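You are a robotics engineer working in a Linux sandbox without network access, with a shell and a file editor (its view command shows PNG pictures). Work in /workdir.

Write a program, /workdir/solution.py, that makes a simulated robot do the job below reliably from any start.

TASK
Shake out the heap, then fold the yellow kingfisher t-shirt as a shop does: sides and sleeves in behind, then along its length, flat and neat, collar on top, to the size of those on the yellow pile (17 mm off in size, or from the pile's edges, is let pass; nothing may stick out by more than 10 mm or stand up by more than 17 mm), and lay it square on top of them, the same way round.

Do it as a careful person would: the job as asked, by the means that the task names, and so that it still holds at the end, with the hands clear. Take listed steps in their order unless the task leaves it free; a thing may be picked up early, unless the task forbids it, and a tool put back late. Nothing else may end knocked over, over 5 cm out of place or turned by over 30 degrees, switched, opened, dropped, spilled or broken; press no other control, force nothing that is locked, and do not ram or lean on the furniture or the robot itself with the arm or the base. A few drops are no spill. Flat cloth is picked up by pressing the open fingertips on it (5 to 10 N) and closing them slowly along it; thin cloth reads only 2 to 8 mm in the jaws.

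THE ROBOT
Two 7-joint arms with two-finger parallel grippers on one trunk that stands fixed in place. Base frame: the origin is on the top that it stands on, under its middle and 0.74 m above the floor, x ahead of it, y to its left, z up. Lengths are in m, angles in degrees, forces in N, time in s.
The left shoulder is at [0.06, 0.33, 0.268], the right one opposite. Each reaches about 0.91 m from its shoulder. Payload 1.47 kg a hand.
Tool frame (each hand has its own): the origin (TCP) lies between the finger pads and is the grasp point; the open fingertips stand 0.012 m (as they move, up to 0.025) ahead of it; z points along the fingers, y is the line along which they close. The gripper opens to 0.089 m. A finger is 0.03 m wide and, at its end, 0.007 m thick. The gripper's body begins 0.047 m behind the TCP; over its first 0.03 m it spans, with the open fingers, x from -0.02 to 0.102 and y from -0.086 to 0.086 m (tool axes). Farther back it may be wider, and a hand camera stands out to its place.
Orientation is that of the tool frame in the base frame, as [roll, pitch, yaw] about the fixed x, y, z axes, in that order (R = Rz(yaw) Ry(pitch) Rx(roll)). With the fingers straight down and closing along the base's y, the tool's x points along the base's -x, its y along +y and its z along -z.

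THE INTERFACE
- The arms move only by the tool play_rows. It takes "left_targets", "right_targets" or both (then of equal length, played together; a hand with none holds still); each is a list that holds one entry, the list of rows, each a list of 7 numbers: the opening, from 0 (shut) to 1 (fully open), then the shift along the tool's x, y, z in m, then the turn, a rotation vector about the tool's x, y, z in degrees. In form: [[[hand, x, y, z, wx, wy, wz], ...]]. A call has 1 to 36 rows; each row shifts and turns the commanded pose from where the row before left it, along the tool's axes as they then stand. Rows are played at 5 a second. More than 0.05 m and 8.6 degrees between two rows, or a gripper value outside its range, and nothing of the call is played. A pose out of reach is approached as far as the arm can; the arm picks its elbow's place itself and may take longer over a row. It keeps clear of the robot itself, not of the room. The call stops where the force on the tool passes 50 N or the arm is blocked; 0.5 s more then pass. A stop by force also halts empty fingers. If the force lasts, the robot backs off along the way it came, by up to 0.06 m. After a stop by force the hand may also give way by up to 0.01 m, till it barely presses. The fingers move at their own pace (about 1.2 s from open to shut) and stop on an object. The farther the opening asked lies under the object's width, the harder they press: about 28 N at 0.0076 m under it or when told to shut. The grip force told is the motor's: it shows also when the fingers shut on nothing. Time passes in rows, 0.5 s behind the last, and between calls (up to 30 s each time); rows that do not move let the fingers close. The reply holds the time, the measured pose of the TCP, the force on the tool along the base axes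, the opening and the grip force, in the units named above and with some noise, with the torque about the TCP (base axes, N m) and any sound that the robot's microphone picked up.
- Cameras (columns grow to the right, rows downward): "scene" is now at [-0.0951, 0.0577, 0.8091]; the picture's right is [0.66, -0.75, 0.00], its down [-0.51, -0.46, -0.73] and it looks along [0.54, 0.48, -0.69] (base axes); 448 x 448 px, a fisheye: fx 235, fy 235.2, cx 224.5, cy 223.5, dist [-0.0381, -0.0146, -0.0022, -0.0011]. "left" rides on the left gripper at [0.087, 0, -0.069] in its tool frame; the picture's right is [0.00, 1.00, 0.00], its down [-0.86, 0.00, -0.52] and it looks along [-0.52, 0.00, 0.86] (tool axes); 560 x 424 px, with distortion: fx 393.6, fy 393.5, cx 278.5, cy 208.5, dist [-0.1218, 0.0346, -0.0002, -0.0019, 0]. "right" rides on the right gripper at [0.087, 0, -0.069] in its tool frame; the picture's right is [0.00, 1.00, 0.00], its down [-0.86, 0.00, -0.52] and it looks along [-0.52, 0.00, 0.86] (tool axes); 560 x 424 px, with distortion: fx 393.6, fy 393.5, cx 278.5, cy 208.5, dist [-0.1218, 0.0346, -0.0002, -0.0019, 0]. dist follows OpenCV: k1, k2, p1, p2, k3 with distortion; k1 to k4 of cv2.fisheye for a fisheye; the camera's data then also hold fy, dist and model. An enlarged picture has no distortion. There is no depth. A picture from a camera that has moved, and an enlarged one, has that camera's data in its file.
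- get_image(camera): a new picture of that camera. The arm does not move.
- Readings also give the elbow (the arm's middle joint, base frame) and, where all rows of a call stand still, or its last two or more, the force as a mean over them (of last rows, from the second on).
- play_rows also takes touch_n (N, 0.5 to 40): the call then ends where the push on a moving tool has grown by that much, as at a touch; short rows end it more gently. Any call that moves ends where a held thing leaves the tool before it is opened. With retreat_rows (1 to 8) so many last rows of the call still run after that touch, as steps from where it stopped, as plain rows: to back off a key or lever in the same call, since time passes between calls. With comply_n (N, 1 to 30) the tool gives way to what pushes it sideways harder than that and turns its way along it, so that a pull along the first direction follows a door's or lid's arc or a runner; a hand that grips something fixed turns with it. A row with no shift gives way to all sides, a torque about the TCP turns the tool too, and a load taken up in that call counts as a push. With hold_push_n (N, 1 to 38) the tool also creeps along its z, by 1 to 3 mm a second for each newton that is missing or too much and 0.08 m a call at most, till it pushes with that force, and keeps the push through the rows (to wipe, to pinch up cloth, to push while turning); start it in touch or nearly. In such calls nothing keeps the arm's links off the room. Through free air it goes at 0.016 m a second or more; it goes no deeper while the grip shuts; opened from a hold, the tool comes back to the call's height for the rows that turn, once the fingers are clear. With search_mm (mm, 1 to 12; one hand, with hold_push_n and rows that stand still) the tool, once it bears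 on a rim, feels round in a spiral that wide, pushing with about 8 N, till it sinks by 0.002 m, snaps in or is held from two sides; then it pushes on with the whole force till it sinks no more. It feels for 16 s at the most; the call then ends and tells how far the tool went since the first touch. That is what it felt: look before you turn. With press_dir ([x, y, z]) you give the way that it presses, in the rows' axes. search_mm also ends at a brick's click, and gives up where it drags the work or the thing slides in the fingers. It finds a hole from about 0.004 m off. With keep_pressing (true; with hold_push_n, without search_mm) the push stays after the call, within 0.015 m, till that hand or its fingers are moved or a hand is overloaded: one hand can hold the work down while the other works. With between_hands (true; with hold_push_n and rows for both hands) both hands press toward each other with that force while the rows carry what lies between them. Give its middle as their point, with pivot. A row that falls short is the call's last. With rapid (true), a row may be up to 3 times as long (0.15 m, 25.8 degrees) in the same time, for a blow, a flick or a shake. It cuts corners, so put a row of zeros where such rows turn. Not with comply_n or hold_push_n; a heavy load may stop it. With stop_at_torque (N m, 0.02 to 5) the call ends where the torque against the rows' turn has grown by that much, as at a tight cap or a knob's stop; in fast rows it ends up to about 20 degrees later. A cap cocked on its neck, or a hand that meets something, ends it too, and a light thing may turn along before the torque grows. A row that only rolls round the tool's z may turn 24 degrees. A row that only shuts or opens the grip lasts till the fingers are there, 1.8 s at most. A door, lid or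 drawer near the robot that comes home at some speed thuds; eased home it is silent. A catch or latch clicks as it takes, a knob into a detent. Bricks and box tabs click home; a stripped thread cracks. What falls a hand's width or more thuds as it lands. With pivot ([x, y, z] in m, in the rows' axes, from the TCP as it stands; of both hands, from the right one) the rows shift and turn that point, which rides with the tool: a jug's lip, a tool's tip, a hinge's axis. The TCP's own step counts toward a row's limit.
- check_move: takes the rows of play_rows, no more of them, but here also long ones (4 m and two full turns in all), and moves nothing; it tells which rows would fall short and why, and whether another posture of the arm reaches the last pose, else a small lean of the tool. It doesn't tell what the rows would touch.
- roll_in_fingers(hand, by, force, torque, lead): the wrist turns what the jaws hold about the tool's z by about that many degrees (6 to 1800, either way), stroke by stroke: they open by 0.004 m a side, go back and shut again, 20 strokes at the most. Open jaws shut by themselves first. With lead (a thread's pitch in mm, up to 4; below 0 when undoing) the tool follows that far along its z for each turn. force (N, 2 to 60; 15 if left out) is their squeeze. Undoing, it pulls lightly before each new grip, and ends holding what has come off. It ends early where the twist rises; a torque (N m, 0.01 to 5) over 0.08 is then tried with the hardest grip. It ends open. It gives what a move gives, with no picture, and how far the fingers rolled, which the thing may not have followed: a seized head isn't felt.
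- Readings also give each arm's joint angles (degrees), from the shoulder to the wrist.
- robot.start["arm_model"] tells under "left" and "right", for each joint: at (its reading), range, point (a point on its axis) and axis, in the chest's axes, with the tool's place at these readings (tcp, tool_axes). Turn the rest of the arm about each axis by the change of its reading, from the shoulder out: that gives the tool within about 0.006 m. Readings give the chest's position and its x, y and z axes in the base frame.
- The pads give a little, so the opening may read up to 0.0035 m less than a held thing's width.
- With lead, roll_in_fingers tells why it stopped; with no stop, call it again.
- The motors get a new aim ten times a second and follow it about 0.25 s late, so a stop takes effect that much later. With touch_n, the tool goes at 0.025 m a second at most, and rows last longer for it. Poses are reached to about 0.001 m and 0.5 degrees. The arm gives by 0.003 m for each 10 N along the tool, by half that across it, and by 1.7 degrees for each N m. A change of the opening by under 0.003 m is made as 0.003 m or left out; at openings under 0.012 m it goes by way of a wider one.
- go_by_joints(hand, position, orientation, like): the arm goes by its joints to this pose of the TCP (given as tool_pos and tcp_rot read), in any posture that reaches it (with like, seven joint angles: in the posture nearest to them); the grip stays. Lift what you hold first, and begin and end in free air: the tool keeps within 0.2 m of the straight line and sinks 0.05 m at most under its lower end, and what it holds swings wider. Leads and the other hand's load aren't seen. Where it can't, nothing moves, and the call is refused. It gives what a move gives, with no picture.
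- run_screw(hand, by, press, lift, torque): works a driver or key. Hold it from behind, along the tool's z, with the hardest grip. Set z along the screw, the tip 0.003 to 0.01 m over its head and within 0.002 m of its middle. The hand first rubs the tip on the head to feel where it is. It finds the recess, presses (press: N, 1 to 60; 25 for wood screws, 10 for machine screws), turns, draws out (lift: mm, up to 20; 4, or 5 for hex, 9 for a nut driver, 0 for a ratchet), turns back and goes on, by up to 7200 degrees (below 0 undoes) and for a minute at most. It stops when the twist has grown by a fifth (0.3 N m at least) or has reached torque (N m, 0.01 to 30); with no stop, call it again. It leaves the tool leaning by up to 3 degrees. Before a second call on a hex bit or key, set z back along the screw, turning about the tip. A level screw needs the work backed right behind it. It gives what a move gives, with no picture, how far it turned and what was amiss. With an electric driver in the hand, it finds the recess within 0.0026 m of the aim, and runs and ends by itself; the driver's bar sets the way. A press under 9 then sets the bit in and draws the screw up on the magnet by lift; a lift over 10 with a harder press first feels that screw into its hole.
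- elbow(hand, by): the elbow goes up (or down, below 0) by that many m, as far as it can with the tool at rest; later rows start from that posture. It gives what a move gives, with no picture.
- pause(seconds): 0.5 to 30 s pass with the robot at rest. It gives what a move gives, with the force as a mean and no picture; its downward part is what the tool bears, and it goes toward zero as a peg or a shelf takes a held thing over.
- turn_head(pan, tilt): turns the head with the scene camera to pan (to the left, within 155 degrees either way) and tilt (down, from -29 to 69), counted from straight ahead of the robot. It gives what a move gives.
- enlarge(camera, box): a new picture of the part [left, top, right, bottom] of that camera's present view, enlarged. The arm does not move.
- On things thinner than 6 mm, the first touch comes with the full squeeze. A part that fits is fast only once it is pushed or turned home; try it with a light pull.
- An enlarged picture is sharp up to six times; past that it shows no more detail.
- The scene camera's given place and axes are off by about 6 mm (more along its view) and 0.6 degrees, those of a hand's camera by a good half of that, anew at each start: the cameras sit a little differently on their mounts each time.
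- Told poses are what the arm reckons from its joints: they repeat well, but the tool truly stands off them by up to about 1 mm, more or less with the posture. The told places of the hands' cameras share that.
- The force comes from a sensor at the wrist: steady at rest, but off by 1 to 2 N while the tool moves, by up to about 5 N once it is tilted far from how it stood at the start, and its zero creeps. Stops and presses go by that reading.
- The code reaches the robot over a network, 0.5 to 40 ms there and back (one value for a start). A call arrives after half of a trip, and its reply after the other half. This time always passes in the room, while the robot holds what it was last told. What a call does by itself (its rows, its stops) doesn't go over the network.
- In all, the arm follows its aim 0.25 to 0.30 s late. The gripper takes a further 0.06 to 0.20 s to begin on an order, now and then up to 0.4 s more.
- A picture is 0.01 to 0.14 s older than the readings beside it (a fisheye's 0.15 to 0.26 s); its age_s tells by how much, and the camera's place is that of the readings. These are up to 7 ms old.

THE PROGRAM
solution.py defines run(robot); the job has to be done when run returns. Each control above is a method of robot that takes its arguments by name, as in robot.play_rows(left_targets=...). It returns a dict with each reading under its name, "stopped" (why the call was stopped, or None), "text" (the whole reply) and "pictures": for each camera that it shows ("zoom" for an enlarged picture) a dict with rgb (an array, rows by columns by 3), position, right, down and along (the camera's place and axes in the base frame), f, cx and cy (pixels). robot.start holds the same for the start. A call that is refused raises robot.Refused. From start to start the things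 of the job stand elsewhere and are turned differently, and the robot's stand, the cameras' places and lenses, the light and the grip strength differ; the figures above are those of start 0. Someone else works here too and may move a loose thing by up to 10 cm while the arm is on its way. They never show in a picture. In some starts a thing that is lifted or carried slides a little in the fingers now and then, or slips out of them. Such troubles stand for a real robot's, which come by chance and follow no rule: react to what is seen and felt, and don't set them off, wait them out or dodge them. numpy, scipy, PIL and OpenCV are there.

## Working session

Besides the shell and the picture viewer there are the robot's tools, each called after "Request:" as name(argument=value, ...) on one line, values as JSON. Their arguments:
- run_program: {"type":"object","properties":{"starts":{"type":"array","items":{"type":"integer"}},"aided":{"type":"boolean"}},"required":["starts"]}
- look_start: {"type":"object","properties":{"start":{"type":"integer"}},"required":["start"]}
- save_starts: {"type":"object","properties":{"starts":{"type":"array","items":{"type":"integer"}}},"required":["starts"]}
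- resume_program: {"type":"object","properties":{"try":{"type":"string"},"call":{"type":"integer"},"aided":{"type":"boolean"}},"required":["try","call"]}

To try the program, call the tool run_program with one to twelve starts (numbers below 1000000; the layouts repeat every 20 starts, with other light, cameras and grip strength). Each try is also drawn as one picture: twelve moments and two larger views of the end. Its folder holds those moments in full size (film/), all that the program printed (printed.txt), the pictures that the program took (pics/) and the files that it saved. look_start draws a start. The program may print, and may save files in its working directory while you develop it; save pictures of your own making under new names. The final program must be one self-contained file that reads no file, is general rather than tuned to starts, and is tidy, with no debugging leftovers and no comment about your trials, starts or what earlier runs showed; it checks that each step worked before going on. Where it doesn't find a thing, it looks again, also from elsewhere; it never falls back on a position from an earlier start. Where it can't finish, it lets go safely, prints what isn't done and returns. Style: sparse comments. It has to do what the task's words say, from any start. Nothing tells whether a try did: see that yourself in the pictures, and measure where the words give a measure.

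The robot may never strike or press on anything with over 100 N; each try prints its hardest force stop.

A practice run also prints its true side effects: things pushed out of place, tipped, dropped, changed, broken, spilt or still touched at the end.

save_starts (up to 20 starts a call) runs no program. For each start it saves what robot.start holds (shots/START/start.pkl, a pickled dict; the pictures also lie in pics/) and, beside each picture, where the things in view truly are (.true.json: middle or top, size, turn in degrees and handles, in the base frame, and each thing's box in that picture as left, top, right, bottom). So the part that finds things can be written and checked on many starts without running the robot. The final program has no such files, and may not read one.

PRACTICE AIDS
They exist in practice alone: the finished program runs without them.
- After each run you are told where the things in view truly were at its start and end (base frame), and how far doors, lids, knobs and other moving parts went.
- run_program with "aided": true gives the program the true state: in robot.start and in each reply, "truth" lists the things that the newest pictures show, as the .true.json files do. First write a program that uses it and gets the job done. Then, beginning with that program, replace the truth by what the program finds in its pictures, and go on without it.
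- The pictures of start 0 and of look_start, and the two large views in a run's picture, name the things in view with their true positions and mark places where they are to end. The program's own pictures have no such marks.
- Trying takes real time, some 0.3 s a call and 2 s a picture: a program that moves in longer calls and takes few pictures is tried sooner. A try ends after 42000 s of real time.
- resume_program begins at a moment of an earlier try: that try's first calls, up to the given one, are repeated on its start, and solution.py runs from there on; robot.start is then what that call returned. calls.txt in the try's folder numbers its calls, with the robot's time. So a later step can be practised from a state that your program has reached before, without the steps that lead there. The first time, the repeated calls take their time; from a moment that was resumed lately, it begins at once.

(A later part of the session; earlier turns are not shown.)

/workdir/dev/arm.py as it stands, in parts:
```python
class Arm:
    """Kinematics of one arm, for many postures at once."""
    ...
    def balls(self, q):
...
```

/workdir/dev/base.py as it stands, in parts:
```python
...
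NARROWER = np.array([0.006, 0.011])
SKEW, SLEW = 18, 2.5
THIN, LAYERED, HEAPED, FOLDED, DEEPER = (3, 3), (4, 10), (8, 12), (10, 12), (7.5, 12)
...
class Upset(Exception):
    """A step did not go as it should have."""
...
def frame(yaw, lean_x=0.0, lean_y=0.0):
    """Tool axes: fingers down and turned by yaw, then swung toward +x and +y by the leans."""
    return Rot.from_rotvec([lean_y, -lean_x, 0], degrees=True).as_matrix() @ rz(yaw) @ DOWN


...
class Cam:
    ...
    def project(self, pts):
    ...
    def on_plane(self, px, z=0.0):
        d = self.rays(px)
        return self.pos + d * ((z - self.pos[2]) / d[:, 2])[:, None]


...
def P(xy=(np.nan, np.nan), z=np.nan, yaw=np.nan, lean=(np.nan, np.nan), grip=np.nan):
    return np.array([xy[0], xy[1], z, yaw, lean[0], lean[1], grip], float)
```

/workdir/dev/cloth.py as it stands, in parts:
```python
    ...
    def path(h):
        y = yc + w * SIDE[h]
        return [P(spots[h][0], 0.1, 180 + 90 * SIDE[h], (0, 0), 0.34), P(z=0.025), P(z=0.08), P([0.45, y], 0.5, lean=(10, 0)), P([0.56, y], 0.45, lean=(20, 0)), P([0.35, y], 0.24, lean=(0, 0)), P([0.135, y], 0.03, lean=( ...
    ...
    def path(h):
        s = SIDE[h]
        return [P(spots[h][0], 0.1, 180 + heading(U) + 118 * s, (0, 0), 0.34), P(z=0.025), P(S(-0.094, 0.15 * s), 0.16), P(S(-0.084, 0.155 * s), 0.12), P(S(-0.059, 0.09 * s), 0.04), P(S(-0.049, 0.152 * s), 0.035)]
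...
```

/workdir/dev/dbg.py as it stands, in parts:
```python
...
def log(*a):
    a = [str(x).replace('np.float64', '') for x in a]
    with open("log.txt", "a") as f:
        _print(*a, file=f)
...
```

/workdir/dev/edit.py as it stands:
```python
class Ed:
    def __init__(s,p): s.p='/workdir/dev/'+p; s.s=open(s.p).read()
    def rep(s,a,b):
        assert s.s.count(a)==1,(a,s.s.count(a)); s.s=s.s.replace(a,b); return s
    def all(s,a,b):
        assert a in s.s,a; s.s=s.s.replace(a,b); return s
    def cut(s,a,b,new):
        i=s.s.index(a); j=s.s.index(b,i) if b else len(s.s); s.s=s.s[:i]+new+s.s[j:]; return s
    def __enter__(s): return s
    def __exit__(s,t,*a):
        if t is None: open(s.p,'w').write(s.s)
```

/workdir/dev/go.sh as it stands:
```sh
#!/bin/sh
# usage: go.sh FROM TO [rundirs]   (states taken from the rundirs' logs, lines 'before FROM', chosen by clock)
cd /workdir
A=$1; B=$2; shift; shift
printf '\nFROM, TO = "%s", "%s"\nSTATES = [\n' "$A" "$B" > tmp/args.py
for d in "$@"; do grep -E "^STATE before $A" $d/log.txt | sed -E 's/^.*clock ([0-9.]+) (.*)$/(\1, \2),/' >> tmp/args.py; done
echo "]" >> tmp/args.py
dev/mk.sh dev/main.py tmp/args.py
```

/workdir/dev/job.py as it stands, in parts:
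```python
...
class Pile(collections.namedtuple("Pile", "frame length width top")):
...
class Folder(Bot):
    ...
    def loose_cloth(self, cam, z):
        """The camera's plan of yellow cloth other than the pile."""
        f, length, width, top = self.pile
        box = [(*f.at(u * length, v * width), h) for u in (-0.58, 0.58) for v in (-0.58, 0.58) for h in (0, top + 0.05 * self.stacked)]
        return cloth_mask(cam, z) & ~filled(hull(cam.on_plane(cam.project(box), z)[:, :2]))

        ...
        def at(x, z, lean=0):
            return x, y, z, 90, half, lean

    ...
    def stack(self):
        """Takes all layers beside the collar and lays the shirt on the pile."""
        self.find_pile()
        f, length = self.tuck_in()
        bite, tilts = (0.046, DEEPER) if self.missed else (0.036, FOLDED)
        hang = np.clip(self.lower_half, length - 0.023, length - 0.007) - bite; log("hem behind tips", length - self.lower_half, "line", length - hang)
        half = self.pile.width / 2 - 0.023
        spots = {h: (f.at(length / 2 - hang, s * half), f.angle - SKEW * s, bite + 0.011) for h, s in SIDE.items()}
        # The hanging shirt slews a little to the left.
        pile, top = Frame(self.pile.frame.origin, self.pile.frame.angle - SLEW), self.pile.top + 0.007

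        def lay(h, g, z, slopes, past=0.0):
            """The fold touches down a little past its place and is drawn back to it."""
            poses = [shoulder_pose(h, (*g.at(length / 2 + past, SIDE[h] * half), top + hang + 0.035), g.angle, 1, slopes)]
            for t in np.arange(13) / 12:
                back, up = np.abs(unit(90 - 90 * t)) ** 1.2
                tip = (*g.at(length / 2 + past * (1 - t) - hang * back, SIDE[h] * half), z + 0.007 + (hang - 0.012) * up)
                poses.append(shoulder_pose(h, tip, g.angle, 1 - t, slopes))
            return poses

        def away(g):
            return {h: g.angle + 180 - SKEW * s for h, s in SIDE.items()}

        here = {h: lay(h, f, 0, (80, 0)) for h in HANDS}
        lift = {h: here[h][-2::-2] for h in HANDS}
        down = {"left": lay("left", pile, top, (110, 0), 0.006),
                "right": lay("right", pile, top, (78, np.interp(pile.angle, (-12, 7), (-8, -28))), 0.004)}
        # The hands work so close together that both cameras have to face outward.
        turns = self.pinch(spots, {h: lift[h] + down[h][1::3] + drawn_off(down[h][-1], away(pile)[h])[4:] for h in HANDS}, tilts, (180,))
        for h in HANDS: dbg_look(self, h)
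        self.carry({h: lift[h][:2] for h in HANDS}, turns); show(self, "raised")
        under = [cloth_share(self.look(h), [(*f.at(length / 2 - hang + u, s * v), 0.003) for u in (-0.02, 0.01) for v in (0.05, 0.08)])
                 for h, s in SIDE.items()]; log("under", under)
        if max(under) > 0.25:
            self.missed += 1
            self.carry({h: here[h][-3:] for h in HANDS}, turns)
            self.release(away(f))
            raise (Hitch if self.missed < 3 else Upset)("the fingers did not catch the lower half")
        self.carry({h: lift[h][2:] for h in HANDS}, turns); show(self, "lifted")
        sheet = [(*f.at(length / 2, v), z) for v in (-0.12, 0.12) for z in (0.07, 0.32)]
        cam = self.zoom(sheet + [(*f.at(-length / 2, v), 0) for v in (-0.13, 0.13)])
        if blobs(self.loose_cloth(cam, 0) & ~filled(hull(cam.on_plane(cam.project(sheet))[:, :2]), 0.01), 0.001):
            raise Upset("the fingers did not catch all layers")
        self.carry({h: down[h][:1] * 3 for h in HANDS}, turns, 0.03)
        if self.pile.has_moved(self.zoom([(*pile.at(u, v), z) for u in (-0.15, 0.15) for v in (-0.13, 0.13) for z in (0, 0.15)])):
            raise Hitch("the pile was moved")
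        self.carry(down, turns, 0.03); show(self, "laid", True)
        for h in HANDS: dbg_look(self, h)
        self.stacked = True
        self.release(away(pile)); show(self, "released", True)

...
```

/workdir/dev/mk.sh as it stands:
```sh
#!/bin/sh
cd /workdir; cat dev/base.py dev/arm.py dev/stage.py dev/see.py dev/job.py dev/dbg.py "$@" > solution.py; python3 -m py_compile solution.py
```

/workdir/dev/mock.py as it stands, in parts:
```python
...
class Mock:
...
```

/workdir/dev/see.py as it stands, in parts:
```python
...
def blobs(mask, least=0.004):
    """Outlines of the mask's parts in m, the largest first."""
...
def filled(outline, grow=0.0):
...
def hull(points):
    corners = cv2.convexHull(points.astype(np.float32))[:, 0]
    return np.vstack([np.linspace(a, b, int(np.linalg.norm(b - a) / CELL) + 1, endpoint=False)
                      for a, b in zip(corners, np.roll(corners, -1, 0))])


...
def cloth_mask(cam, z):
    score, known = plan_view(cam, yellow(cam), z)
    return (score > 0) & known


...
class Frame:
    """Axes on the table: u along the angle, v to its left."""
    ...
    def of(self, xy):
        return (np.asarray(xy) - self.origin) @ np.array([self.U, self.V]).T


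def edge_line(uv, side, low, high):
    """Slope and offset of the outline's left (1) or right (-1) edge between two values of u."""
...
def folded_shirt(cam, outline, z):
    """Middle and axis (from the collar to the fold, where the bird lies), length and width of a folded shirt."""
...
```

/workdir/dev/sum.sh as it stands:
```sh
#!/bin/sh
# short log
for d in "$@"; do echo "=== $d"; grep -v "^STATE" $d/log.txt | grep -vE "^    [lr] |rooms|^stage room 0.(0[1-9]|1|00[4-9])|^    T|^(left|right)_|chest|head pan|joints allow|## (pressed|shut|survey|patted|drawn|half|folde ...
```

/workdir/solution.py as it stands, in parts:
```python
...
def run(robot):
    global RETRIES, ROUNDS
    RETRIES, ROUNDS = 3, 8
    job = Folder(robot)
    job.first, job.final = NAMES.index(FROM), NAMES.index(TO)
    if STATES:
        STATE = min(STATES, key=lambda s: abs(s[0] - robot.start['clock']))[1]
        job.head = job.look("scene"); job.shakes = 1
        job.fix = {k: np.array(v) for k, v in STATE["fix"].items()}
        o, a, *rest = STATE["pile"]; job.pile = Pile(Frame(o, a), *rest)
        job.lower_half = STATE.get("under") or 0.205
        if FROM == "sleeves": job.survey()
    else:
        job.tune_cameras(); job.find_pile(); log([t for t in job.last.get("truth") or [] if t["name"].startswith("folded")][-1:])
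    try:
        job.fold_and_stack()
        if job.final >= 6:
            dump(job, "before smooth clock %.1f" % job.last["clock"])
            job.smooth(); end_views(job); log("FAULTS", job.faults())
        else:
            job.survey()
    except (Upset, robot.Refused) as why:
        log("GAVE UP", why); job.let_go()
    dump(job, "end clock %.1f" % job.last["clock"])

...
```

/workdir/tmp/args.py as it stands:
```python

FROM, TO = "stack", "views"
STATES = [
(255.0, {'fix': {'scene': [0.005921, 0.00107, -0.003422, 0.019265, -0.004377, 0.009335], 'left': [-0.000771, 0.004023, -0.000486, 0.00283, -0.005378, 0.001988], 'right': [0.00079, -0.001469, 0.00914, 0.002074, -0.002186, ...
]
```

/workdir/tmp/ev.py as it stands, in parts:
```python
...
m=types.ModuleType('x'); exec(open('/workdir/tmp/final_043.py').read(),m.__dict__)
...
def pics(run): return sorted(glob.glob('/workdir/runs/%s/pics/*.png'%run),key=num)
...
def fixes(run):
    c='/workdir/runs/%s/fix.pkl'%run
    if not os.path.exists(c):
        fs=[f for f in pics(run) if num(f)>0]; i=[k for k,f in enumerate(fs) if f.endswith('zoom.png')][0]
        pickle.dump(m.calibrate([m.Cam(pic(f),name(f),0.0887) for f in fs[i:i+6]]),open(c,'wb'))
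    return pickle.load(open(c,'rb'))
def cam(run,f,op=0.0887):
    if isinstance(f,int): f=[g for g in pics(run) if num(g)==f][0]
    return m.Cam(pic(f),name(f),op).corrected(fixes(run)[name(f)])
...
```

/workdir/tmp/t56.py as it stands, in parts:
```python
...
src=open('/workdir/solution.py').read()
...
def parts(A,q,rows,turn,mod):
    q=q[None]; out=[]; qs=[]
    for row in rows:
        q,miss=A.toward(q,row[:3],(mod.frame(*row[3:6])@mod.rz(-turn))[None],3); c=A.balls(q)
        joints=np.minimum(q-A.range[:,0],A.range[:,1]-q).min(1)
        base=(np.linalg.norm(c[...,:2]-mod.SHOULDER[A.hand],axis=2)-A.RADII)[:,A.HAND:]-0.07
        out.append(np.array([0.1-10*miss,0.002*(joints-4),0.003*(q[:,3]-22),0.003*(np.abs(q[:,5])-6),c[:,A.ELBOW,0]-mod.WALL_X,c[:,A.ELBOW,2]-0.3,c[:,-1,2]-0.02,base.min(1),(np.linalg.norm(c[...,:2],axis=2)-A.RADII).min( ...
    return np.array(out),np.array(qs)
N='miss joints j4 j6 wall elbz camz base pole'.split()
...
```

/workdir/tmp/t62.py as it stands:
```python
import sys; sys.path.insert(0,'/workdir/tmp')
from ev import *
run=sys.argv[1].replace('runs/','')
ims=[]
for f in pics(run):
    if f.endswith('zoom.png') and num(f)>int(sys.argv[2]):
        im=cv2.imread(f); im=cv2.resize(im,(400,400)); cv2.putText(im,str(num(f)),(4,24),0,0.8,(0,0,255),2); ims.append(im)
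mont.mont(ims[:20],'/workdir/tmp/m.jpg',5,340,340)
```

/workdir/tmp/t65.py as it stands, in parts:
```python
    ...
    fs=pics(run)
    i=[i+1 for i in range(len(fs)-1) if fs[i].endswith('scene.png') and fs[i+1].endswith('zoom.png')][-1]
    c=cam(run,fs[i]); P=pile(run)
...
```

View /workdir/tmp/m.jpg

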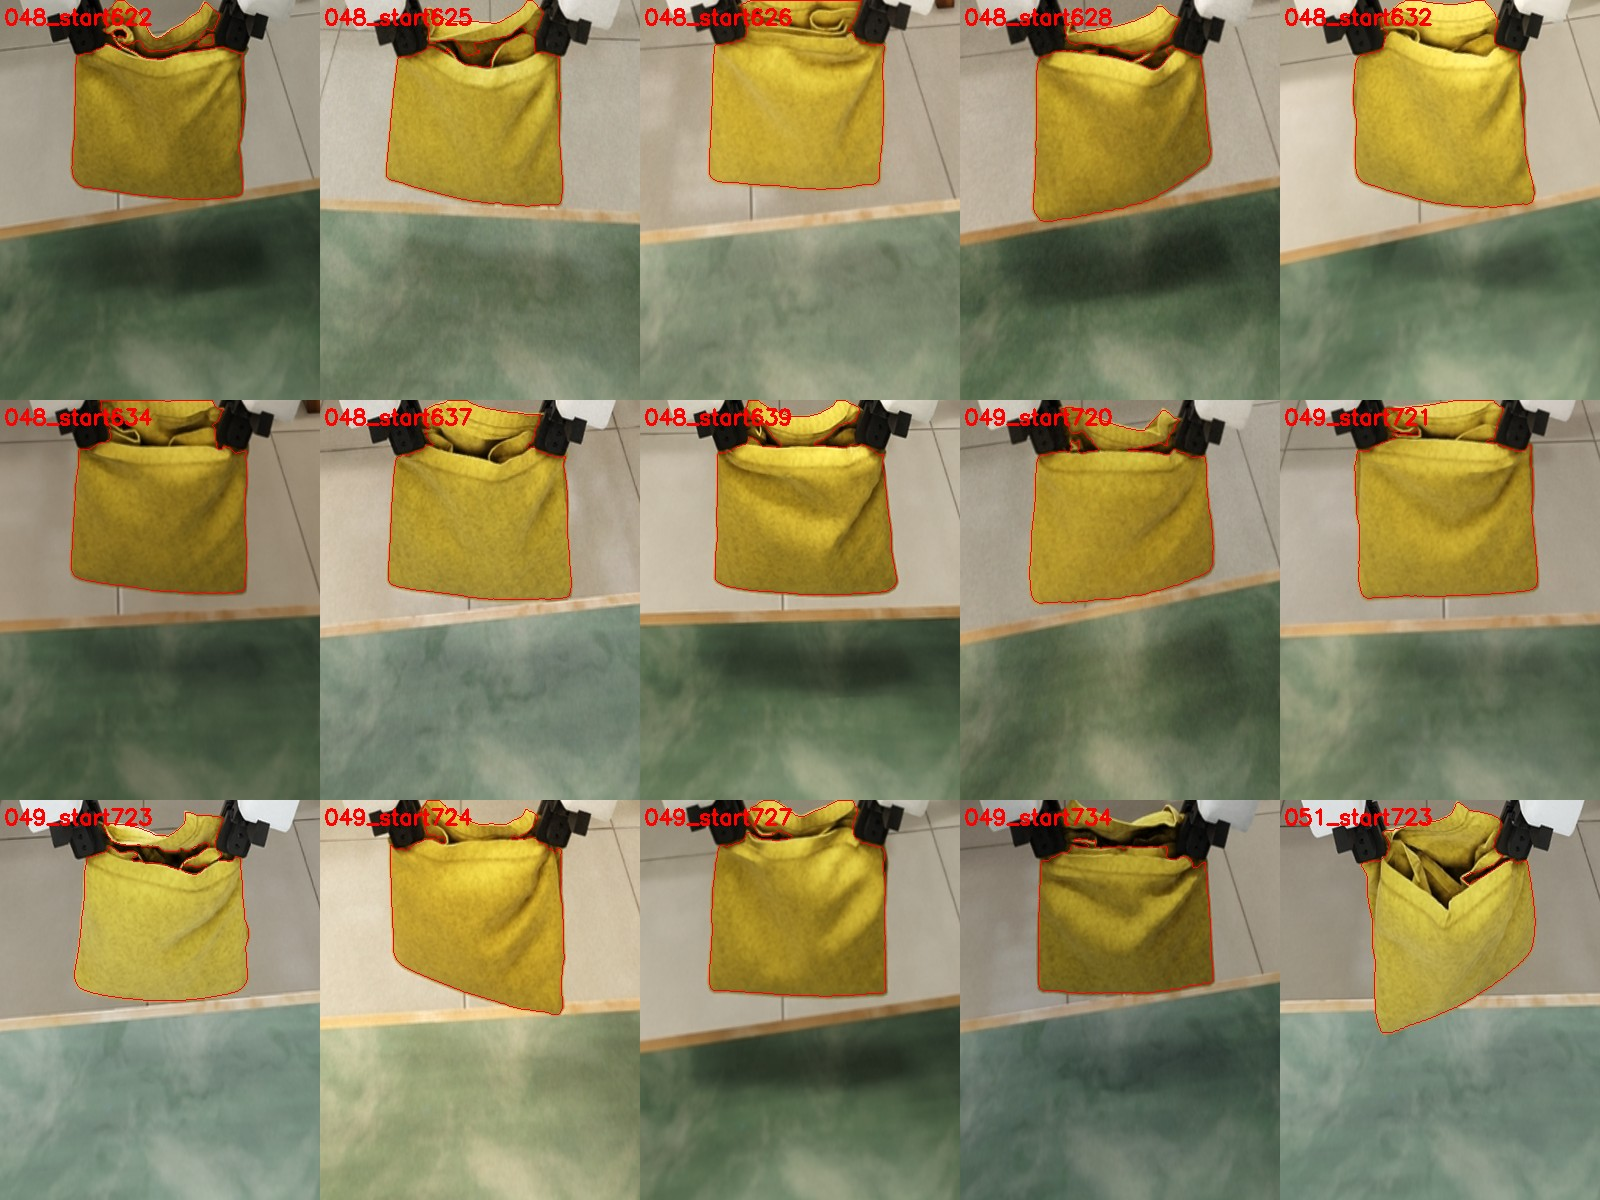

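```bash
cd /workdir && cat > tmp/ed52.py <<'EOF'
import sys; sys.path.insert(0,'/workdir/dev')
from edit import Ed
with Ed('job.py') as e:
    e.rep('''        # The hanging shirt slews a little to the left.
        pile, top = Frame(self.pile.frame.origin, self.pile.frame.angle - SLEW), self.pile.top + 0.007
''','')
    e.rep('''        def away(g):
''','''        def onto_pile(twist):
            """Makes up for the shirt's slewing as it lands, which grows with the twist that it hangs in."""
            turn, top = np.clip(0.28 * twist, -4, 4), self.pile.top + 0.007
            g = Frame(self.pile.frame.at(0, -0.0011 * turn), self.pile.frame.angle - SLEW - turn)
            return g, {"left": lay("left", g, top, (110, 0), 0.006),
                       "right": lay("right", g, top, (78, np.interp(g.angle, (-12, 7), (-8, -28))), 0.004)}

        def away(g):
''')
    e.rep('''        down = {"left": lay("left", pile, top, (110, 0), 0.006),
                "right": lay("right", pile, top, (78, np.interp(pile.angle, (-12, 7), (-8, -28))), 0.004)}
''','''        pile, down = onto_pile(0)
''')
    e.rep('''        if blobs(self.loose_cloth(cam, 0) & ~filled(hull(cam.on_plane(cam.project(sheet))[:, :2]), 0.01), 0.001):
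            raise Upset("the fingers did not catch all layers")
''','''        hanging = blobs(self.loose_cloth(cam, 0.1))
        if not hanging or blobs(self.loose_cloth(cam, 0) & ~filled(hull(cam.on_plane(cam.project(sheet))[:, :2]), 0.01), 0.001):
            raise Upset("the fingers did not catch all layers")
        pile, down = onto_pile(math.degrees(edge_line(f.of(hanging[0])[:, ::-1], -1, -0.06, 0.06)[0])); log("lay turned by", pile.angle - self.pile.frame.angle)
''')
with Ed('base.py') as e:
    e.rep('SKEW, SLEW = 18, 2.5','SKEW, SLEW = 18, 1.8')
EOF
python3 tmp/ed52.py && dev/go.sh stack views tmp/s723 && cat tmp/t56.py && python3 - <<'EOF'
import sys; sys.path.insert(0,'/workdir/tmp')
from ev import *
for run in sorted(glob.glob('/workdir/runs/04[89]_*'))+['/workdir/runs/051_start723']:
    run=run.split('/')[-1]; fs=pics(run)
    i=[i+1 for i in range(len(fs)-1) if fs[i].endswith('scene.png') and fs[i+1].endswith('zoom.png')][-1]
    c=cam(run,fs[i]); P=pile(run)
    o=[o for o in m.blobs(m.cloth_mask(c,0.01)) if np.linalg.norm(o.mean(0)-P.origin)>0.2][0]
    f,L,W=m.folded_shirt(c,m.hull(o),0.01)
    c=cam(run,[s for s in fs[i+1:] if s.endswith('zoom.png')][1])
    h=m.blobs(m.cloth_mask(c,0.1))
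    print(run,len(h),np.degrees(m.edge_line(f.of(h[0])[:, ::-1], -1, -0.06, 0.06)[0]).round(1))
EOF
```

```text
import sys; sys.path.insert(0,'/workdir/tmp')
import types,numpy as np
src=open('/workdir/solution.py').read()
from t20 import *
class Done(Exception): pass
def parts(A,q,rows,turn,mod):
    q=q[None]; out=[]; qs=[]
    for row in rows:
        q,miss=A.toward(q,row[:3],(mod.frame(*row[3:6])@mod.rz(-turn))[None],3); c=A.balls(q)
        joints=np.minimum(q-A.range[:,0],A.range[:,1]-q).min(1)
        base=(np.linalg.norm(c[...,:2]-mod.SHOULDER[A.hand],axis=2)-A.RADII)[:,A.HAND:]-0.07
        out.append(np.array([0.1-10*miss,0.002*(joints-4),0.003*(q[:,3]-22),0.003*(np.abs(q[:,5])-6),c[:,A.ELBOW,0]-mod.WALL_X,c[:,A.ELBOW,2]-0.3,c[:,-1,2]-0.02,base.min(1),(np.linalg.norm(c[...,:2],axis=2)-A.RADII).min(1)-0.04])[:,0]); qs.append(q[0])
    return np.array(out),np.array(qs)
N='miss joints j4 j6 wall elbz camz base pole'.split()
for x,tilts in eval(sys.argv[1]):
    mod=types.ModuleType('x'); exec(src,mod.__dict__); mod.show=mod.log=lambda *a,**k:None; mod.dbg_look=lambda *a:0; mod.FOLDED=tilts
    cp=mod.choose_postures
    def spy(arms,rows,flips,sh):
        ch,room=cp(arms,rows,flips,sh); s=''
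        for h in rows:
            o,qs=parts(arms[h],ch[h][0],rows[h],ch[h][1],mod); r=np.array(rows[h])
            k=[i for i in range(len(r)) if r[i,6]<1e-6][0]; i,j=np.unravel_index(o.argmin(),o.shape)
            s+=' | %s tw %3.0f shut J4 %3.0f J6 %3.0f J5 %4.0f; least %s %3.0f at %2d/%d(k%d)'%(h[0],ch[h][0][2],qs[k,3],qs[k,5],qs[k,4],N[j],o[i,j]*1e3,i,len(r),k)
        print(tag,'room %3.0f'%(room*1e3),s); raise Done
    mod.choose_postures=spy
    for pk in ((x,-0.013,-8),(x,0.017,5),(x-0.01,-0.066,-4)):
        for pl in ((0.368, 0.393, -4.0),(0.34, 0.417, 14.0),(0.337, 0.412, -9.0)):
            tag='%s %.3f %6.3f %2d pile %3d'%(tilts,*pk,pl[2])
            j=mod.Folder(Mock()); j.pile=mod.Pile(mod.Frame(pl[:2],pl[2]),0.22,0.18,0.047); j.lower_half=0.21
            j.find_pile=lambda:0; j.survey=lambda z=0: None; j.outline=np.array([[0.3,0],[0.4,0],[0.4,0.1]]); j.look_down=lambda *a: None; j.park=lambda *a:0
            mod.folded_shirt=lambda *a: (mod.Frame(pk[:2],pk[2]),0.223,0.185)
            try: j.stack()
            except Done: pass
048_start622 1 4.6
048_start625 1 6.7
048_start626 1 2.3
048_start628 1 -12.5
048_start632 1 6.9
048_start634 1 4.8
048_start637 1 4.5
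048_start639 1 2.0
049_start720 1 -6.1
049_start721 1 -1.3
049_start723 1 -0.6
049_start724 1 15.8
049_start727 1 1.5
049_start734 1 -1.1
051_start723 1 -20.2
```

```bash
cd /workdir/tmp && cat > t66.py <<'EOF'
exec(open('/workdir/tmp/t56.py').read().split("for x,tilts in")[0])
mod=types.ModuleType('x'); exec(src.replace("onto_pile(0)","onto_pile(TW)"),mod.__dict__); mod.show=mod.log=lambda *a,**k:None; mod.dbg_look=lambda *a:0
cp=mod.choose_postures; CH={}
def spy(arms,rows,flips,sh):
    if mod.TW==0: CH['c']=cp(arms,rows,flips,sh)[0]
    ch=CH['c']; s=''; tr={}
    for h in rows:
        o,qs=parts(arms[h],ch[h][0],rows[h],ch[h][1],mod); k=len(o)//2; o=o[k:]; i,j=np.unravel_index(o.argmin(),o.shape)
        s+=' %s %-6s %3.0f'%(h[0],N[j],o[i,j]*1e3); tr[h]=arms[h].balls(qs[k:])
    gap=(np.linalg.norm(tr['left'][:,:,None]-tr['right'][:,None],axis=-1)-mod.Arm.RADII[:,None]-mod.Arm.RADII).min()
    print('| tw %3d'%mod.TW,s,'gap %3.0f'%(gap*1e3),end=' '); raise Done
mod.choose_postures=spy
x=0.36
for pk in ((x,-0.013,-8),(x,0.0,2),(x-0.01,-0.05,-4)):
    for pl in ((0.368, 0.393, -4.0),(0.34, 0.417, 14.0),(0.337, 0.412, -9.0),(0.35, 0.413, -7.0),(0.334, 0.427, 6.0)):
        print('\n%.3f %6.3f %2d pile %3d'%(*pk,pl[2]),end=' ')
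        for mod.TW in (0,15,-15):
            j=mod.Folder(Mock()); j.pile=mod.Pile(mod.Frame(pl[:2],pl[2]),0.22,0.18,0.045); j.lower_half=0.21
            j.find_pile=lambda:0; j.tuck_in=lambda: (mod.Frame(pk[:2],pk[2]),0.223)
            try: j.stack()
            except Done: pass
EOF
python3 t66.py
```

```text
0.360 -0.013 -8 pile  -4 Traceback (most recent call last):
  File "/workdir/tmp/t66.py", line 20, in <module>
    try: j.stack()
         ~~~~~~~^^
  File "<string>", line 1186, in stack
  File "<string>", line 1169, in lay
NameError: name 'top' is not defined
```

```bash
cd /workdir && dev/go.sh stack views tmp/s723
```

```text
(no output)
```

Request:
resume_program(try="049_start723", call=136, aided=true)

```text
start 723: the program crashed; ended at 270 s after 11 calls; force stops 0; side effects: none; picture: runs/052_start723/film.png
truly, at the start (base frame, m): yellow kingfisher t-shirt middle [0.281, 0.093, 0.032], its own corners (two of the hem, then the upper outer ends) [[0.285, 0.014, 0.001], [0.276, 0.086, 0.001], [0.379, 0.142, 0.001], [0.204, 0.038, 0.001]], the middle of its top edge [0.303, 0.177, 0.005], 21% lying open; folded yellow t-shirt middle [0.34, 0.417, 0.043], turned 104.0 degrees; folded yellow t-shirt middle [0.33, 0.405, 0.022], turned 102.0 degrees; shirt ware board middle [0.336, 0.411, 0.006], turned 103.0 degrees
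truly, at the end (base frame, m): yellow kingfisher t-shirt middle [0.365, -0.022, 0.015], its own corners (two of the hem, then the upper outer ends) [[0.275, -0.034, 0.013], [0.275, 0.002, 0.006], [0.378, -0.066, 0.009], [0.401, -0.069, 0.013]], the middle of its top edge [0.258, 0.006, 0.004], 26% lying open; folded yellow t-shirt middle [0.34, 0.417, 0.043], turned 104.0 degrees; folded yellow t-shirt middle [0.33, 0.405, 0.022], turned 102.0 degrees; shirt ware board middle [0.336, 0.411, 0.006], turned 103.0 degrees
Traceback (most recent call last):
  File "solution.py", line 1332, in run
    job.fold_and_stack()
    ~~~~~~~~~~~~~~~~~~^^
  File "solution.py", line 1255, in fold_and_stack
    steps[step]()
    ~~~~~~~~~~~^^
  File "solution.py", line 1186, in stack
    here = {h: lay(h, f, 0, (80, 0)) for h in HANDS}
               ~~~^^^^^^^^^^^^^^^^^^
  File "solution.py", line 1169, in lay
    poses = [shoulder_pose(h, (*g.at(length / 2 + past, SIDE[h] * half), top + hang + 0.035), g.angle, 1, slopes)]
                                                                         ^^^
NameError: name 'top' is not defined
```

```bash
cd /workdir && python3 - <<'EOF'
import sys; sys.path.insert(0,'/workdir/dev')
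from edit import Ed
with Ed('job.py') as e:
    e.rep("SIDE[h] * half), top + hang + 0.035)","SIDE[h] * half), z + hang + 0.035)")
EOF
dev/go.sh stack views tmp/s723 && cd tmp && python3 t66.py; python3 -m pyflakes ../solution.py 2>&1 | head
```

```text
0.360 -0.013 -8 pile  -4 | tw   0  l joints  54 r joints  16 gap  44 | tw  15  l joints  55 r joints  10 gap  38 | tw -15  l joints  54 r joints  21 gap  47 
0.360 -0.013 -8 pile  14 | tw   0  l wall    26 r joints  35 gap  47 | tw  15  l wall    31 r joints  21 gap  44 | tw -15  l wall    17 r pole    48 gap  47 
0.360 -0.013 -8 pile  -9 | tw   0  l wall    39 r joints   2 gap   6 | tw  15  l wall    43 r joints  -7 gap   1 | tw -15  l wall    34 r joints   8 gap  13 
0.360 -0.013 -8 pile  -7 | tw   0  l wall    50 r joints   8 gap  21 | tw  15  l joints  52 r joints   2 gap  16 | tw -15  l wall    44 r joints  13 gap  27 
0.360 -0.013 -8 pile   6 | tw   0  l wall    29 r joints  16 gap  28 | tw  15  l wall    33 r joints  14 gap  21 | tw -15  l wall    26 r joints  21 gap  35 
0.360  0.000  2 pile  -4 | tw   0  l joints  49 r joints  16 gap  28 | tw  15  l joints  50 r joints  10 gap  21 | tw -15  l joints  49 r joints  21 gap  35 
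0.360  0.000  2 pile  14 | tw   0  l wall    17 r joints  35 gap  47 | tw  15  l wall    24 r joints  22 gap  44 | tw -15  l wall     9 r pole    47 gap  47 
0.360  0.000  2 pile  -9 | tw   0  l wall    41 r joints   2 gap  10 | tw  15  l wall    44 r joints  -7 gap   6 | tw -15  l wall    38 r joints   8 gap  15 
0.360  0.000  2 pile  -7 | tw   0  l joints  48 r joints   8 gap  20 | tw  15  l joints  48 r joints   1 gap  13 | tw -15  l joints  47 r joints  14 gap  27 
0.360  0.000  2 pile   6 | tw   0  l wall    24 r joints  17 gap  28 | tw  15  l wall    28 r joints  15 gap  21 | tw -15  l wall    17 r joints  22 gap  35 
0.350 -0.050 -4 pile  -4 | tw   0  l joints  48 r joints  15 gap  18 | tw  15  l joints  49 r joints   9 gap  11 | tw -15  l joints  48 r joints  20 gap  26 
0.350 -0.050 -4 pile  14 | tw   0  l wall    21 r joints  34 gap  47 | tw  15  l wall    29 r joints  20 gap  44 | tw -15  l wall    13 r joints  47 gap  47 
0.350 -0.050 -4 pile  -9 | tw   0  l joints  43 r joints   1 gap  10 | tw  15  l joints  43 r joints  -8 gap   4 | tw -15  l wall    41 r joints   6 gap  15 
0.350 -0.050 -4 pile  -7 | tw   0  l joints  46 r joints   7 gap  11 | tw  15  l joints  47 r joints   0 gap   4 | tw -15  l joints  46 r joints  12 gap  18 
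0.350 -0.050 -4 pile   6 | tw   0  l wall    27 r joints  15 gap  28 | tw  15  l wall    31 r joints  13 gap  21 | tw -15  l wall    23 r joints  19 gap  35 
python3.13: No module named pyflakes
```

```bash
cd /workdir && sed -i 's/np.clip(0.28 \* twist, -4, 4)/np.clip(0.28 * twist, -5, 3)/' dev/job.py && dev/go.sh stack views tmp/s723 && grep -c "twist, -5, 3" solution.py
```

```text
1
```

Request:
resume_program(try="049_start723", call=136, aided=true)

```text
start 723: the program ran to its end; ended at 1207 s after 564 calls; force stops 0; side effects: none; picture: runs/053_start723/film.png
truly, at the start (base frame, m): yellow kingfisher t-shirt middle [0.281, 0.093, 0.032], its own corners (two of the hem, then the upper outer ends) [[0.285, 0.014, 0.001], [0.276, 0.086, 0.001], [0.379, 0.142, 0.001], [0.204, 0.038, 0.001]], the middle of its top edge [0.303, 0.177, 0.005], 21% lying open; folded yellow t-shirt middle [0.34, 0.417, 0.043], turned 104.0 degrees; folded yellow t-shirt middle [0.33, 0.405, 0.022], turned 102.0 degrees; shirt ware board middle [0.336, 0.411, 0.006], turned 103.0 degrees
truly, at the end (base frame, m): yellow kingfisher t-shirt middle [0.37, -0.012, 0.012], its own corners (two of the hem, then the upper outer ends) [[0.274, -0.032, 0.011], [0.265, 0.003, 0.006], [0.361, -0.076, 0.015], [0.373, 0.022, 0.015]], the middle of its top edge [0.255, 0.004, 0.007], 26% lying open; folded yellow t-shirt middle [0.34, 0.417, 0.043], turned 104.0 degrees; folded yellow t-shirt middle [0.33, 0.405, 0.022], turned 102.0 degrees; shirt ware board middle [0.336, 0.411, 0.006], turned 103.0 degrees
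```

```bash
cd /workdir; dev/sum.sh runs/053_start723 | cut -c1-200; python3 tmp/t62.py 053_start723 0; ls runs/053_start723/pics | grep -c zoom.png
```

```text
=== runs/053_start723
pile [0.3396 0.4161] 14.1 [0.2199 0.1805 0.043 ]
package [ 0.3548 -0.0198] -2.6 0.1802 0.218
bulge 0.0029 0.066 -0.0874 right
hem behind tips 0.009994712929135341 line 0.045994712929135345
## raised t=286.5 
under [(0.08698884758364313), (0.0)]
UPSET in stack the fingers did not catch all layers
## upset t=289.1 
flat? [ 0.2615 -0.0198] -4.6 0.1847 0.2085 0.0921
hem misfit 0.26
## stretched 0.142 t=325.9 
cuff print share 0.0
## cuffs laid t=333.1 
flat? [0.2456 0.0613] -54.4 0.2258 0.2938 0.0496
hem misfit 0.26
## stretched 0.152 t=363.2 
cuff print share 0.0
## cuffs laid t=370.4 
flat? [ 0.2533 -0.0798] 6.1 0.2748 0.229 0.0533
hem misfit 0.26
## stretched 0.162 t=406.8 
cuff print share 0.0
## cuffs laid t=414.9 
flat? [ 0.2453 -0.1602] 60.1 0.2353 0.2602 0.0634
hem misfit 0.26
shy 0.00013168112990715602
SHORT 0.008 []
SHORT 0.01 []
print share 0.0
## hem laid t=448.1 
flat? [0.2249 0.0261] 1.4 0.1679 0.3197 0.0273
hem misfit 0.26
## stretched 0.228 t=480.5 
cuff print share 0.0
## cuffs laid t=487.9 
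flat? [0.2741 0.1647] -85.9 0.1372 0.4052 0.0376
hem misfit 0.26
## stretched 0.160 t=518.8 
cuff print share 0.0
## cuffs laid t=526.1 
flat? [ 0.245  -0.1288] 45.1 0.2894 0.3152 0.0742
hem misfit 0.26
## stretched 0.130 t=558.2 
cuff print share 0.0
## cuffs laid t=565.8 
flat? [ 0.2773 -0.041 ] -5.2 0.2431 0.3221 0.0256
hem misfit 0.26
## stretched 0.214 t=597.9 
cuff print share 0.0
## cuffs laid t=605.8 
UPSET in spread the shirt could not be spread out
## upset t=609.4 
flat? [0.29   0.1564] -91.8 0.1409 0.3223 0.0407
hem misfit 0.26
## stretched 0.212 t=634.6 
cuff print share 0.0
## cuffs laid t=641.7 
flat? [ 0.2632 -0.2153] 85.8 0.1554 0.3698 0.0527
hem misfit 0.26
SHORT 0.009 []
## stretched 0.115 t=672.1 
cuff print share 0.0
## cuffs laid t=679.5 
flat? [ 0.2372 -0.1098] 39.0 0.297 0.2705 0.0675
hem misfit 0.2
shy 0.00013168112990715602
print share 0.0
## hem laid t=714.2 
SHORT 0.008 []
flat? [0.2177 0.028 ] -15.6 0.1834 0.3217 0.0592
hem misfit 0.26
## stretched 0.242 t=748.6 
cuff print share 0.0201734452534434
## cuffs laid t=757.2 
hem misfit 0.26
## stretched 0.203 t=788.4 
cuff print share 0.020219820989658212
## cuffs laid t=795.9 
flat? [0.4915 0.1582] -85.3 0.1569 0.3902 0.0357
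hem misfit 0.26
## stretched 0.191 t=823.8 
cuff print share 0.0
## cuffs laid t=831.9 
flat? [ 0.2458 -0.0276] 18.4 0.3867 0.2028 0.1822
hem misfit 0.26
## stretched 0.130 t=863.1 
cuff print share 0.0
## cuffs laid t=870.5 
flat? [ 0.2603 -0.0847] 3.4 0.2914 0.285 0.0342
hem misfit 0.26
## stretched 0.197 t=905.5 
cuff print share 0.001368084218336966
## cuffs laid t=912.7 
UPSET in spread the shirt could not be spread out
## upset t=916.4 
hem misfit 0.26
shy 0.00013168112990715602
print share 0.0
## hem laid t=946.4 
flat? [0.2014 0.0362] -21.1 0.2191 0.2871 0.0624
hem misfit 0.26
## stretched 0.196 t=981.0 
cuff print share 0.0
## cuffs laid t=989.1 
flat? [0.236  0.0177] -15.5 0.3087 0.2932 0.0651
hem misfit 0.06
shy 0.00013168112990715602
print share 0.013352180279856818
## hem laid t=1020.6 
flat? [ 0.0947 -0.0137] 0.2 0.3155 0.4352 0.0067
side -1 [ 0.0949 -0.0137] 0.3 0.3154 0.4364 line [ 0.1252 -0.1008] [ 0.4652 -0.0968]
CURLED
droop 0.0
past base 7.1148359514530135
   cuff [ 0.3214 -0.2039] hem [ 0.0222 -0.1376]
side 1 [0.0951 0.0225] -1.5 0.2489 0.4344 line [0.1264 0.0754] [0.4662 0.0627]
clearance 0.057122140216549565
droop 0.0
past base 0.0
   cuff [0.3165 0.2156] hem [0.0164 0.1022]
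strip [ 0.0963 -0.0149] -1.0 0.1769 0.4325 [(0.02, (0.0878), (-0.0846)), (0.1, (0.0897), (-0.0882)), (0.2, (0.0881), (-0.0907)), (0.3, (0.0878), (-0.0884)), (0.35, (0.0885), (-0.0856)), (0.4, (0.0834)
lines {'left': (0.034), 'right': (0.0444)}
pile [0.3397 0.4158] 13.6 [0.22   0.1804 0.043 ]
package [ 0.3521 -0.0124] -0.7 0.1781 0.2178
bulge 0.0015 0.003 0.0886 left
hem behind tips 0.00868683277342866 line 0.044686832773428664
## raised t=1197.8 
under [(0.0), (0.0)]
UPSET in stack the fingers did not catch all layers
## upset t=1200.5 
GAVE UP the fingers did not catch all layers
73
```

View /workdir/tmp/m.jpg

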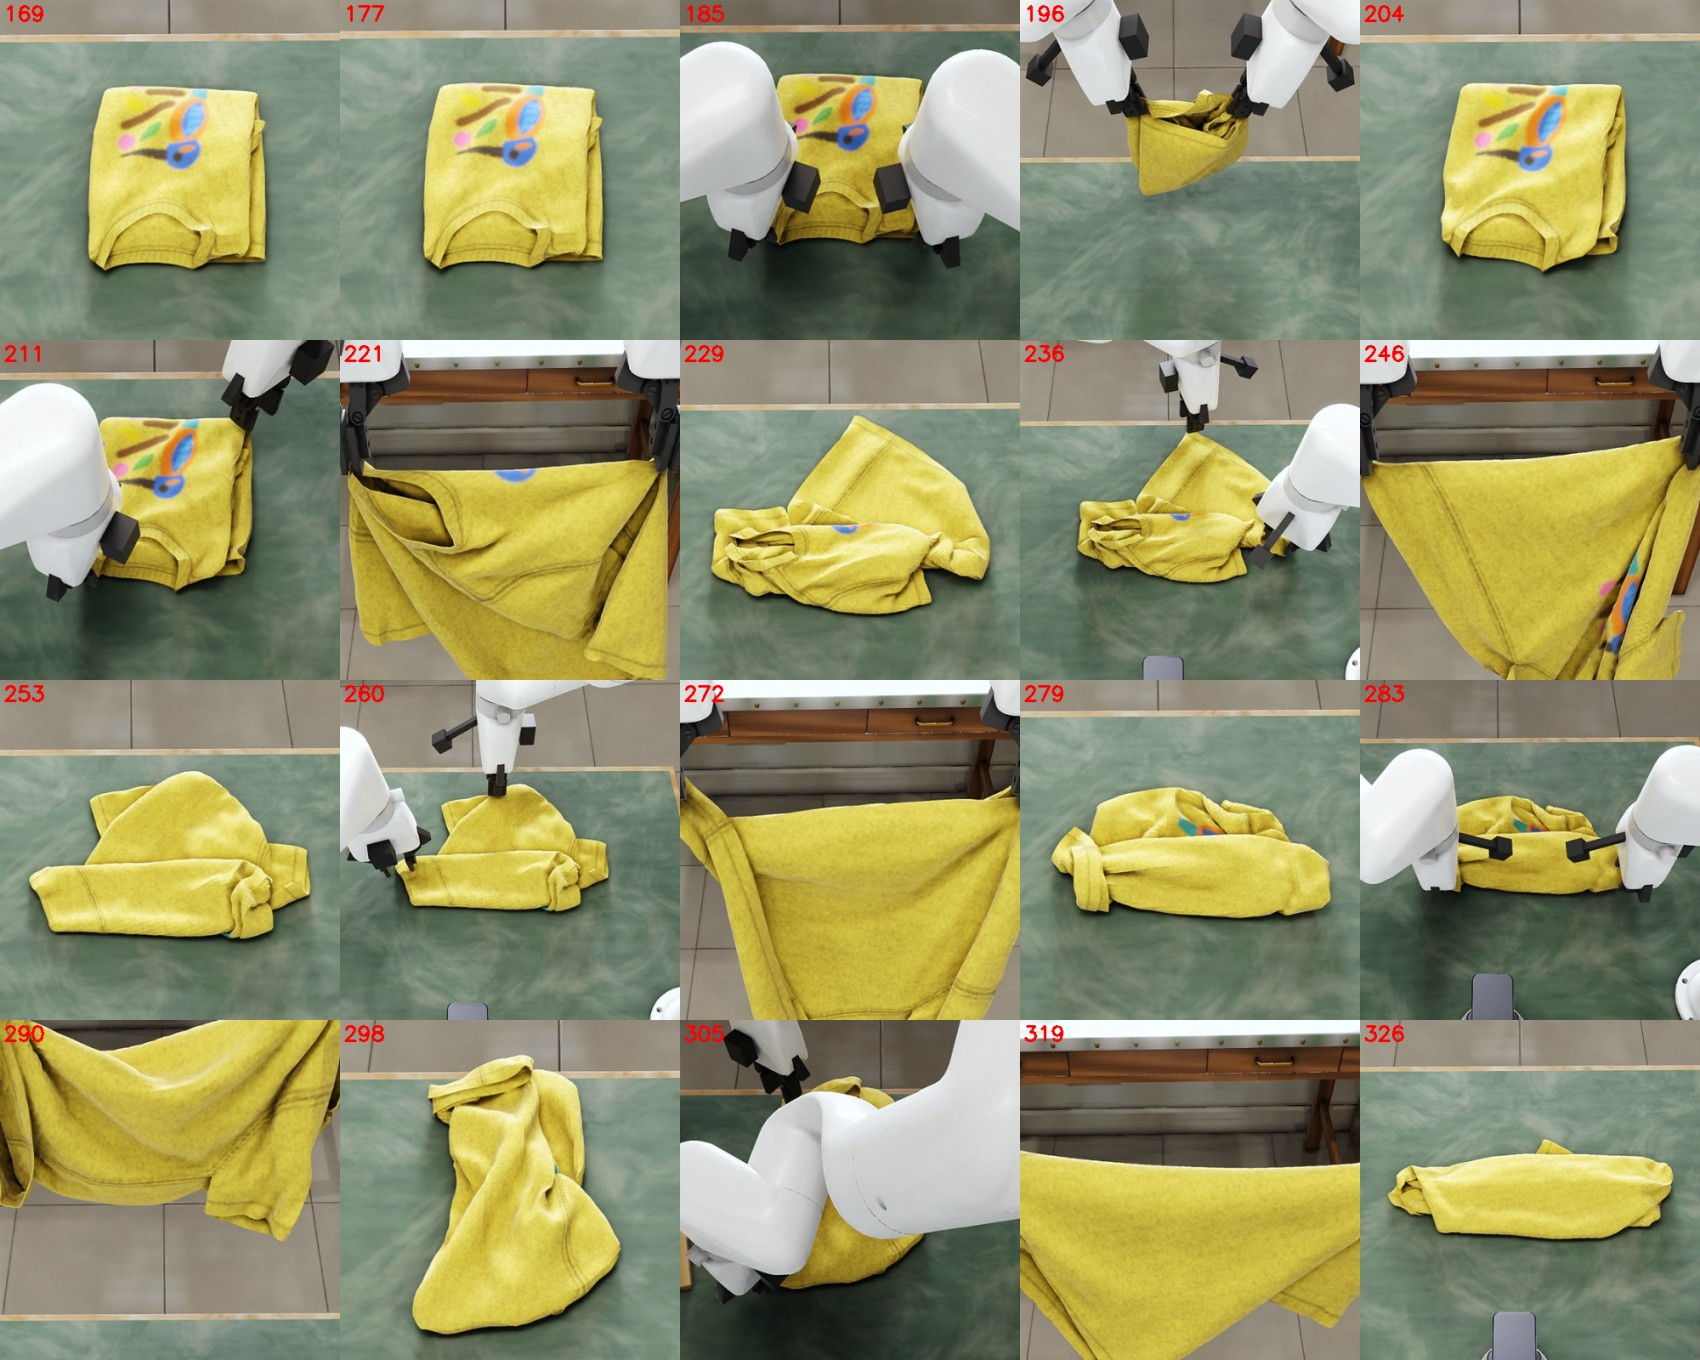

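```bash
cd /workdir && python3 - <<'EOF'
import sys; sys.path.insert(0,'/workdir/dev')
from edit import Ed
with Ed('job.py') as e:
    e.rep("SIDE[h] * half), z + hang + 0.035)","SIDE[h] * half), top + hang + 0.035)")
    e.rep("turn, top = np.clip(0.28 * twist, -5, 3), self.pile.top + 0.007","turn = np.clip(0.28 * twist, -5, 3)")
    e.rep("        half = self.pile.width / 2 - 0.023\n","        half, top = self.pile.width / 2 - 0.023, self.pile.top + 0.007\n")
EOF
diff tmp/job_049.py dev/job.py; dev/go.sh stack views tmp/s723 && sed -i 's/RETRIES, ROUNDS = 3, 8/RETRIES, ROUNDS = 3, 0/' solution.py && (cd tmp && python3 t66.py | head -3); rm -rf runs/053_start723/pics runs/052_start723
```

```text
137c137
<         thick = tilts in (HEAPED, FOLDED)
---
>         thick = tilts in (HEAPED, FOLDED, DEEPER)
429c429
<         self.lower_half = length - g.of(hem)[0]
---
>         self.lower_half, self.missed = length - g.of(hem)[0], 0
432a433,450
>     def tuck_in(self):
>         """Pushes back what pokes out of the folded shirt's sides; gives the shirt's axes and length."""
>         for allowed in (0.0045, 0.0045, 0.0045, 0.009):
>             outline = self.survey(0.01)
>             self.look_down(self.outline.mean(0)); self.park()  #DBG
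>             f, length, width = folded_shirt(self.cam, hull(outline), 0.01)
>             log("package", f.origin.round(4), round(f.angle, 1), round(width, 4), round(length, 4))
>             if max(abs(length - self.pile.length - 0.004), abs(width - self.pile.width)) > 0.02 or abs(f.angle) > 45:
>                 raise Upset("the shirt is not folded like those on the pile")
>             out, u, v, h = max((*bulge(f.of(outline), s), h) for h, s in SIDE.items()); log("bulge", round(out, 4), round(u, 3), round(v, 4), h)
>             if out < allowed:
>                 return f, length
>             push = ((out + 0.02, 0.12), (out + 0.02, 0.015), (out + 0.02, 0.004), (0.009, 0.004), (0.001, 0.007), (0.001, 0.007),
>                     (0.02, 0.007), (0.02, 0.12))
>             poses = np.array([tip_pose(f.at(u, v + SIDE[h] * off), z, f.angle + 180) for off, z in push])
>             self.go({h: poses + YAW * self.stage({h: poses})[h]}); show(self, "tucked")
>         raise Upset("something sticks out of the folded shirt")
> 
436,442c454,455
<         self.survey(0.01)
<         self.look_down(self.outline.mean(0)); self.park()  #DBG
<         f, length, width = folded_shirt(self.cam, hull(self.outline), 0.01)
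<         log("package", f.origin.round(4), round(f.angle, 1), round(width, 4), round(length, 4))
<         if max(abs(length - self.pile.length - 0.004), abs(width - self.pile.width)) > 0.02 or abs(f.angle) > 45:
<             raise Upset("the shirt is not folded like those on the pile")
<         bite = 0.036 + 0.006 * min(self.missed, 2)
---
>         f, length = self.tuck_in()
>         bite, tilts = (0.046, DEEPER) if self.missed else (0.036, FOLDED)
444c457
<         half = self.pile.width / 2 - 0.023
---
>         half, top = self.pile.width / 2 - 0.023, self.pile.top + 0.007
446,447d458
<         # The hanging shirt slews a little to the left.
<         pile, top = Frame(self.pile.frame.origin, self.pile.frame.angle - SLEW), self.pile.top + 0.007
457a469,475
>         def onto_pile(twist):
>             """Makes up for the shirt's slewing as it lands, which grows with the twist that it hangs in."""
>             turn = np.clip(0.28 * twist, -5, 3)
>             g = Frame(self.pile.frame.at(0, -0.0011 * turn), self.pile.frame.angle - SLEW - turn)
>             return g, {"left": lay("left", g, top, (110, 0), 0.006),
>                        "right": lay("right", g, top, (78, np.interp(g.angle, (-12, 7), (-8, -28))), 0.004)}
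> 
463,464c481
<         down = {"left": lay("left", pile, top, (110, 0), 0.006),
<                 "right": lay("right", pile, top, (78, np.interp(pile.angle, (-12, 7), (-8, -28))), 0.004)}
---
>         pile, down = onto_pile(0)
466c483
<         turns = self.pinch(spots, {h: lift[h] + down[h][1::3] + drawn_off(down[h][-1], away(pile)[h])[4:] for h in HANDS}, FOLDED, (180,))
---
>         turns = self.pinch(spots, {h: lift[h] + down[h][1::3] + drawn_off(down[h][-1], away(pile)[h])[4:] for h in HANDS}, tilts, (180,))
475c492
<             raise Hitch("the fingers did not catch the lower half")
---
>             raise (Hitch if self.missed < 3 else Upset)("the fingers did not catch the lower half")
479c496,497
<         if blobs(self.loose_cloth(cam, 0) & ~filled(hull(cam.on_plane(cam.project(sheet))[:, :2]), 0.01), 0.001):
---
>         hanging = blobs(self.loose_cloth(cam, 0.1))
>         if not hanging or blobs(self.loose_cloth(cam, 0) & ~filled(hull(cam.on_plane(cam.project(sheet))[:, :2]), 0.01), 0.001):
480a499
>         pile, down = onto_pile(math.degrees(edge_line(f.of(hanging[0])[:, ::-1], -1, -0.06, 0.06)[0])); log("lay turned by", pile.angle - self.pile.frame.angle)

0.360 -0.013 -8 pile  -4 | tw   0  l joints  55 r joints  15 gap  44 | tw  15  l joints  55 r joints  10 gap  39 | tw -15  l joints  54 r joints  20 gap  47 
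0.360 -0.013 -8 pile  14 | tw   0  l wall    23 r joints  33 gap  47 | tw  15  l wall    29 r joints  23 gap  46 | tw -15  l wall    15 r joints  47 gap  47 
```

Request:
resume_program(try="049_start723", call=136, aided=true)

```text
start 723: the program ran to its end; ended at 435 s after 103 calls; force stops 0; side effects: none; picture: runs/054_start723/film.png
truly, at the start (base frame, m): yellow kingfisher t-shirt middle [0.281, 0.093, 0.032], its own corners (two of the hem, then the upper outer ends) [[0.285, 0.014, 0.001], [0.276, 0.086, 0.001], [0.379, 0.142, 0.001], [0.204, 0.038, 0.001]], the middle of its top edge [0.303, 0.177, 0.005], 21% lying open; folded yellow t-shirt middle [0.34, 0.417, 0.043], turned 104.0 degrees; folded yellow t-shirt middle [0.33, 0.405, 0.022], turned 102.0 degrees; shirt ware board middle [0.336, 0.411, 0.006], turned 103.0 degrees
truly, at the end (base frame, m): yellow kingfisher t-shirt middle [0.354, 0.418, 0.066], its own corners (two of the hem, then the upper outer ends) [[0.285, 0.375, 0.058], [0.256, 0.406, 0.063], [0.379, 0.383, 0.062], [0.403, 0.384, 0.063]], the middle of its top edge [0.232, 0.407, 0.057], 27% lying open; folded yellow t-shirt middle [0.34, 0.417, 0.043], turned 104.0 degrees; folded yellow t-shirt middle [0.33, 0.405, 0.022], turned 102.0 degrees; shirt ware board middle [0.336, 0.411, 0.006], turned 103.0 degrees
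```

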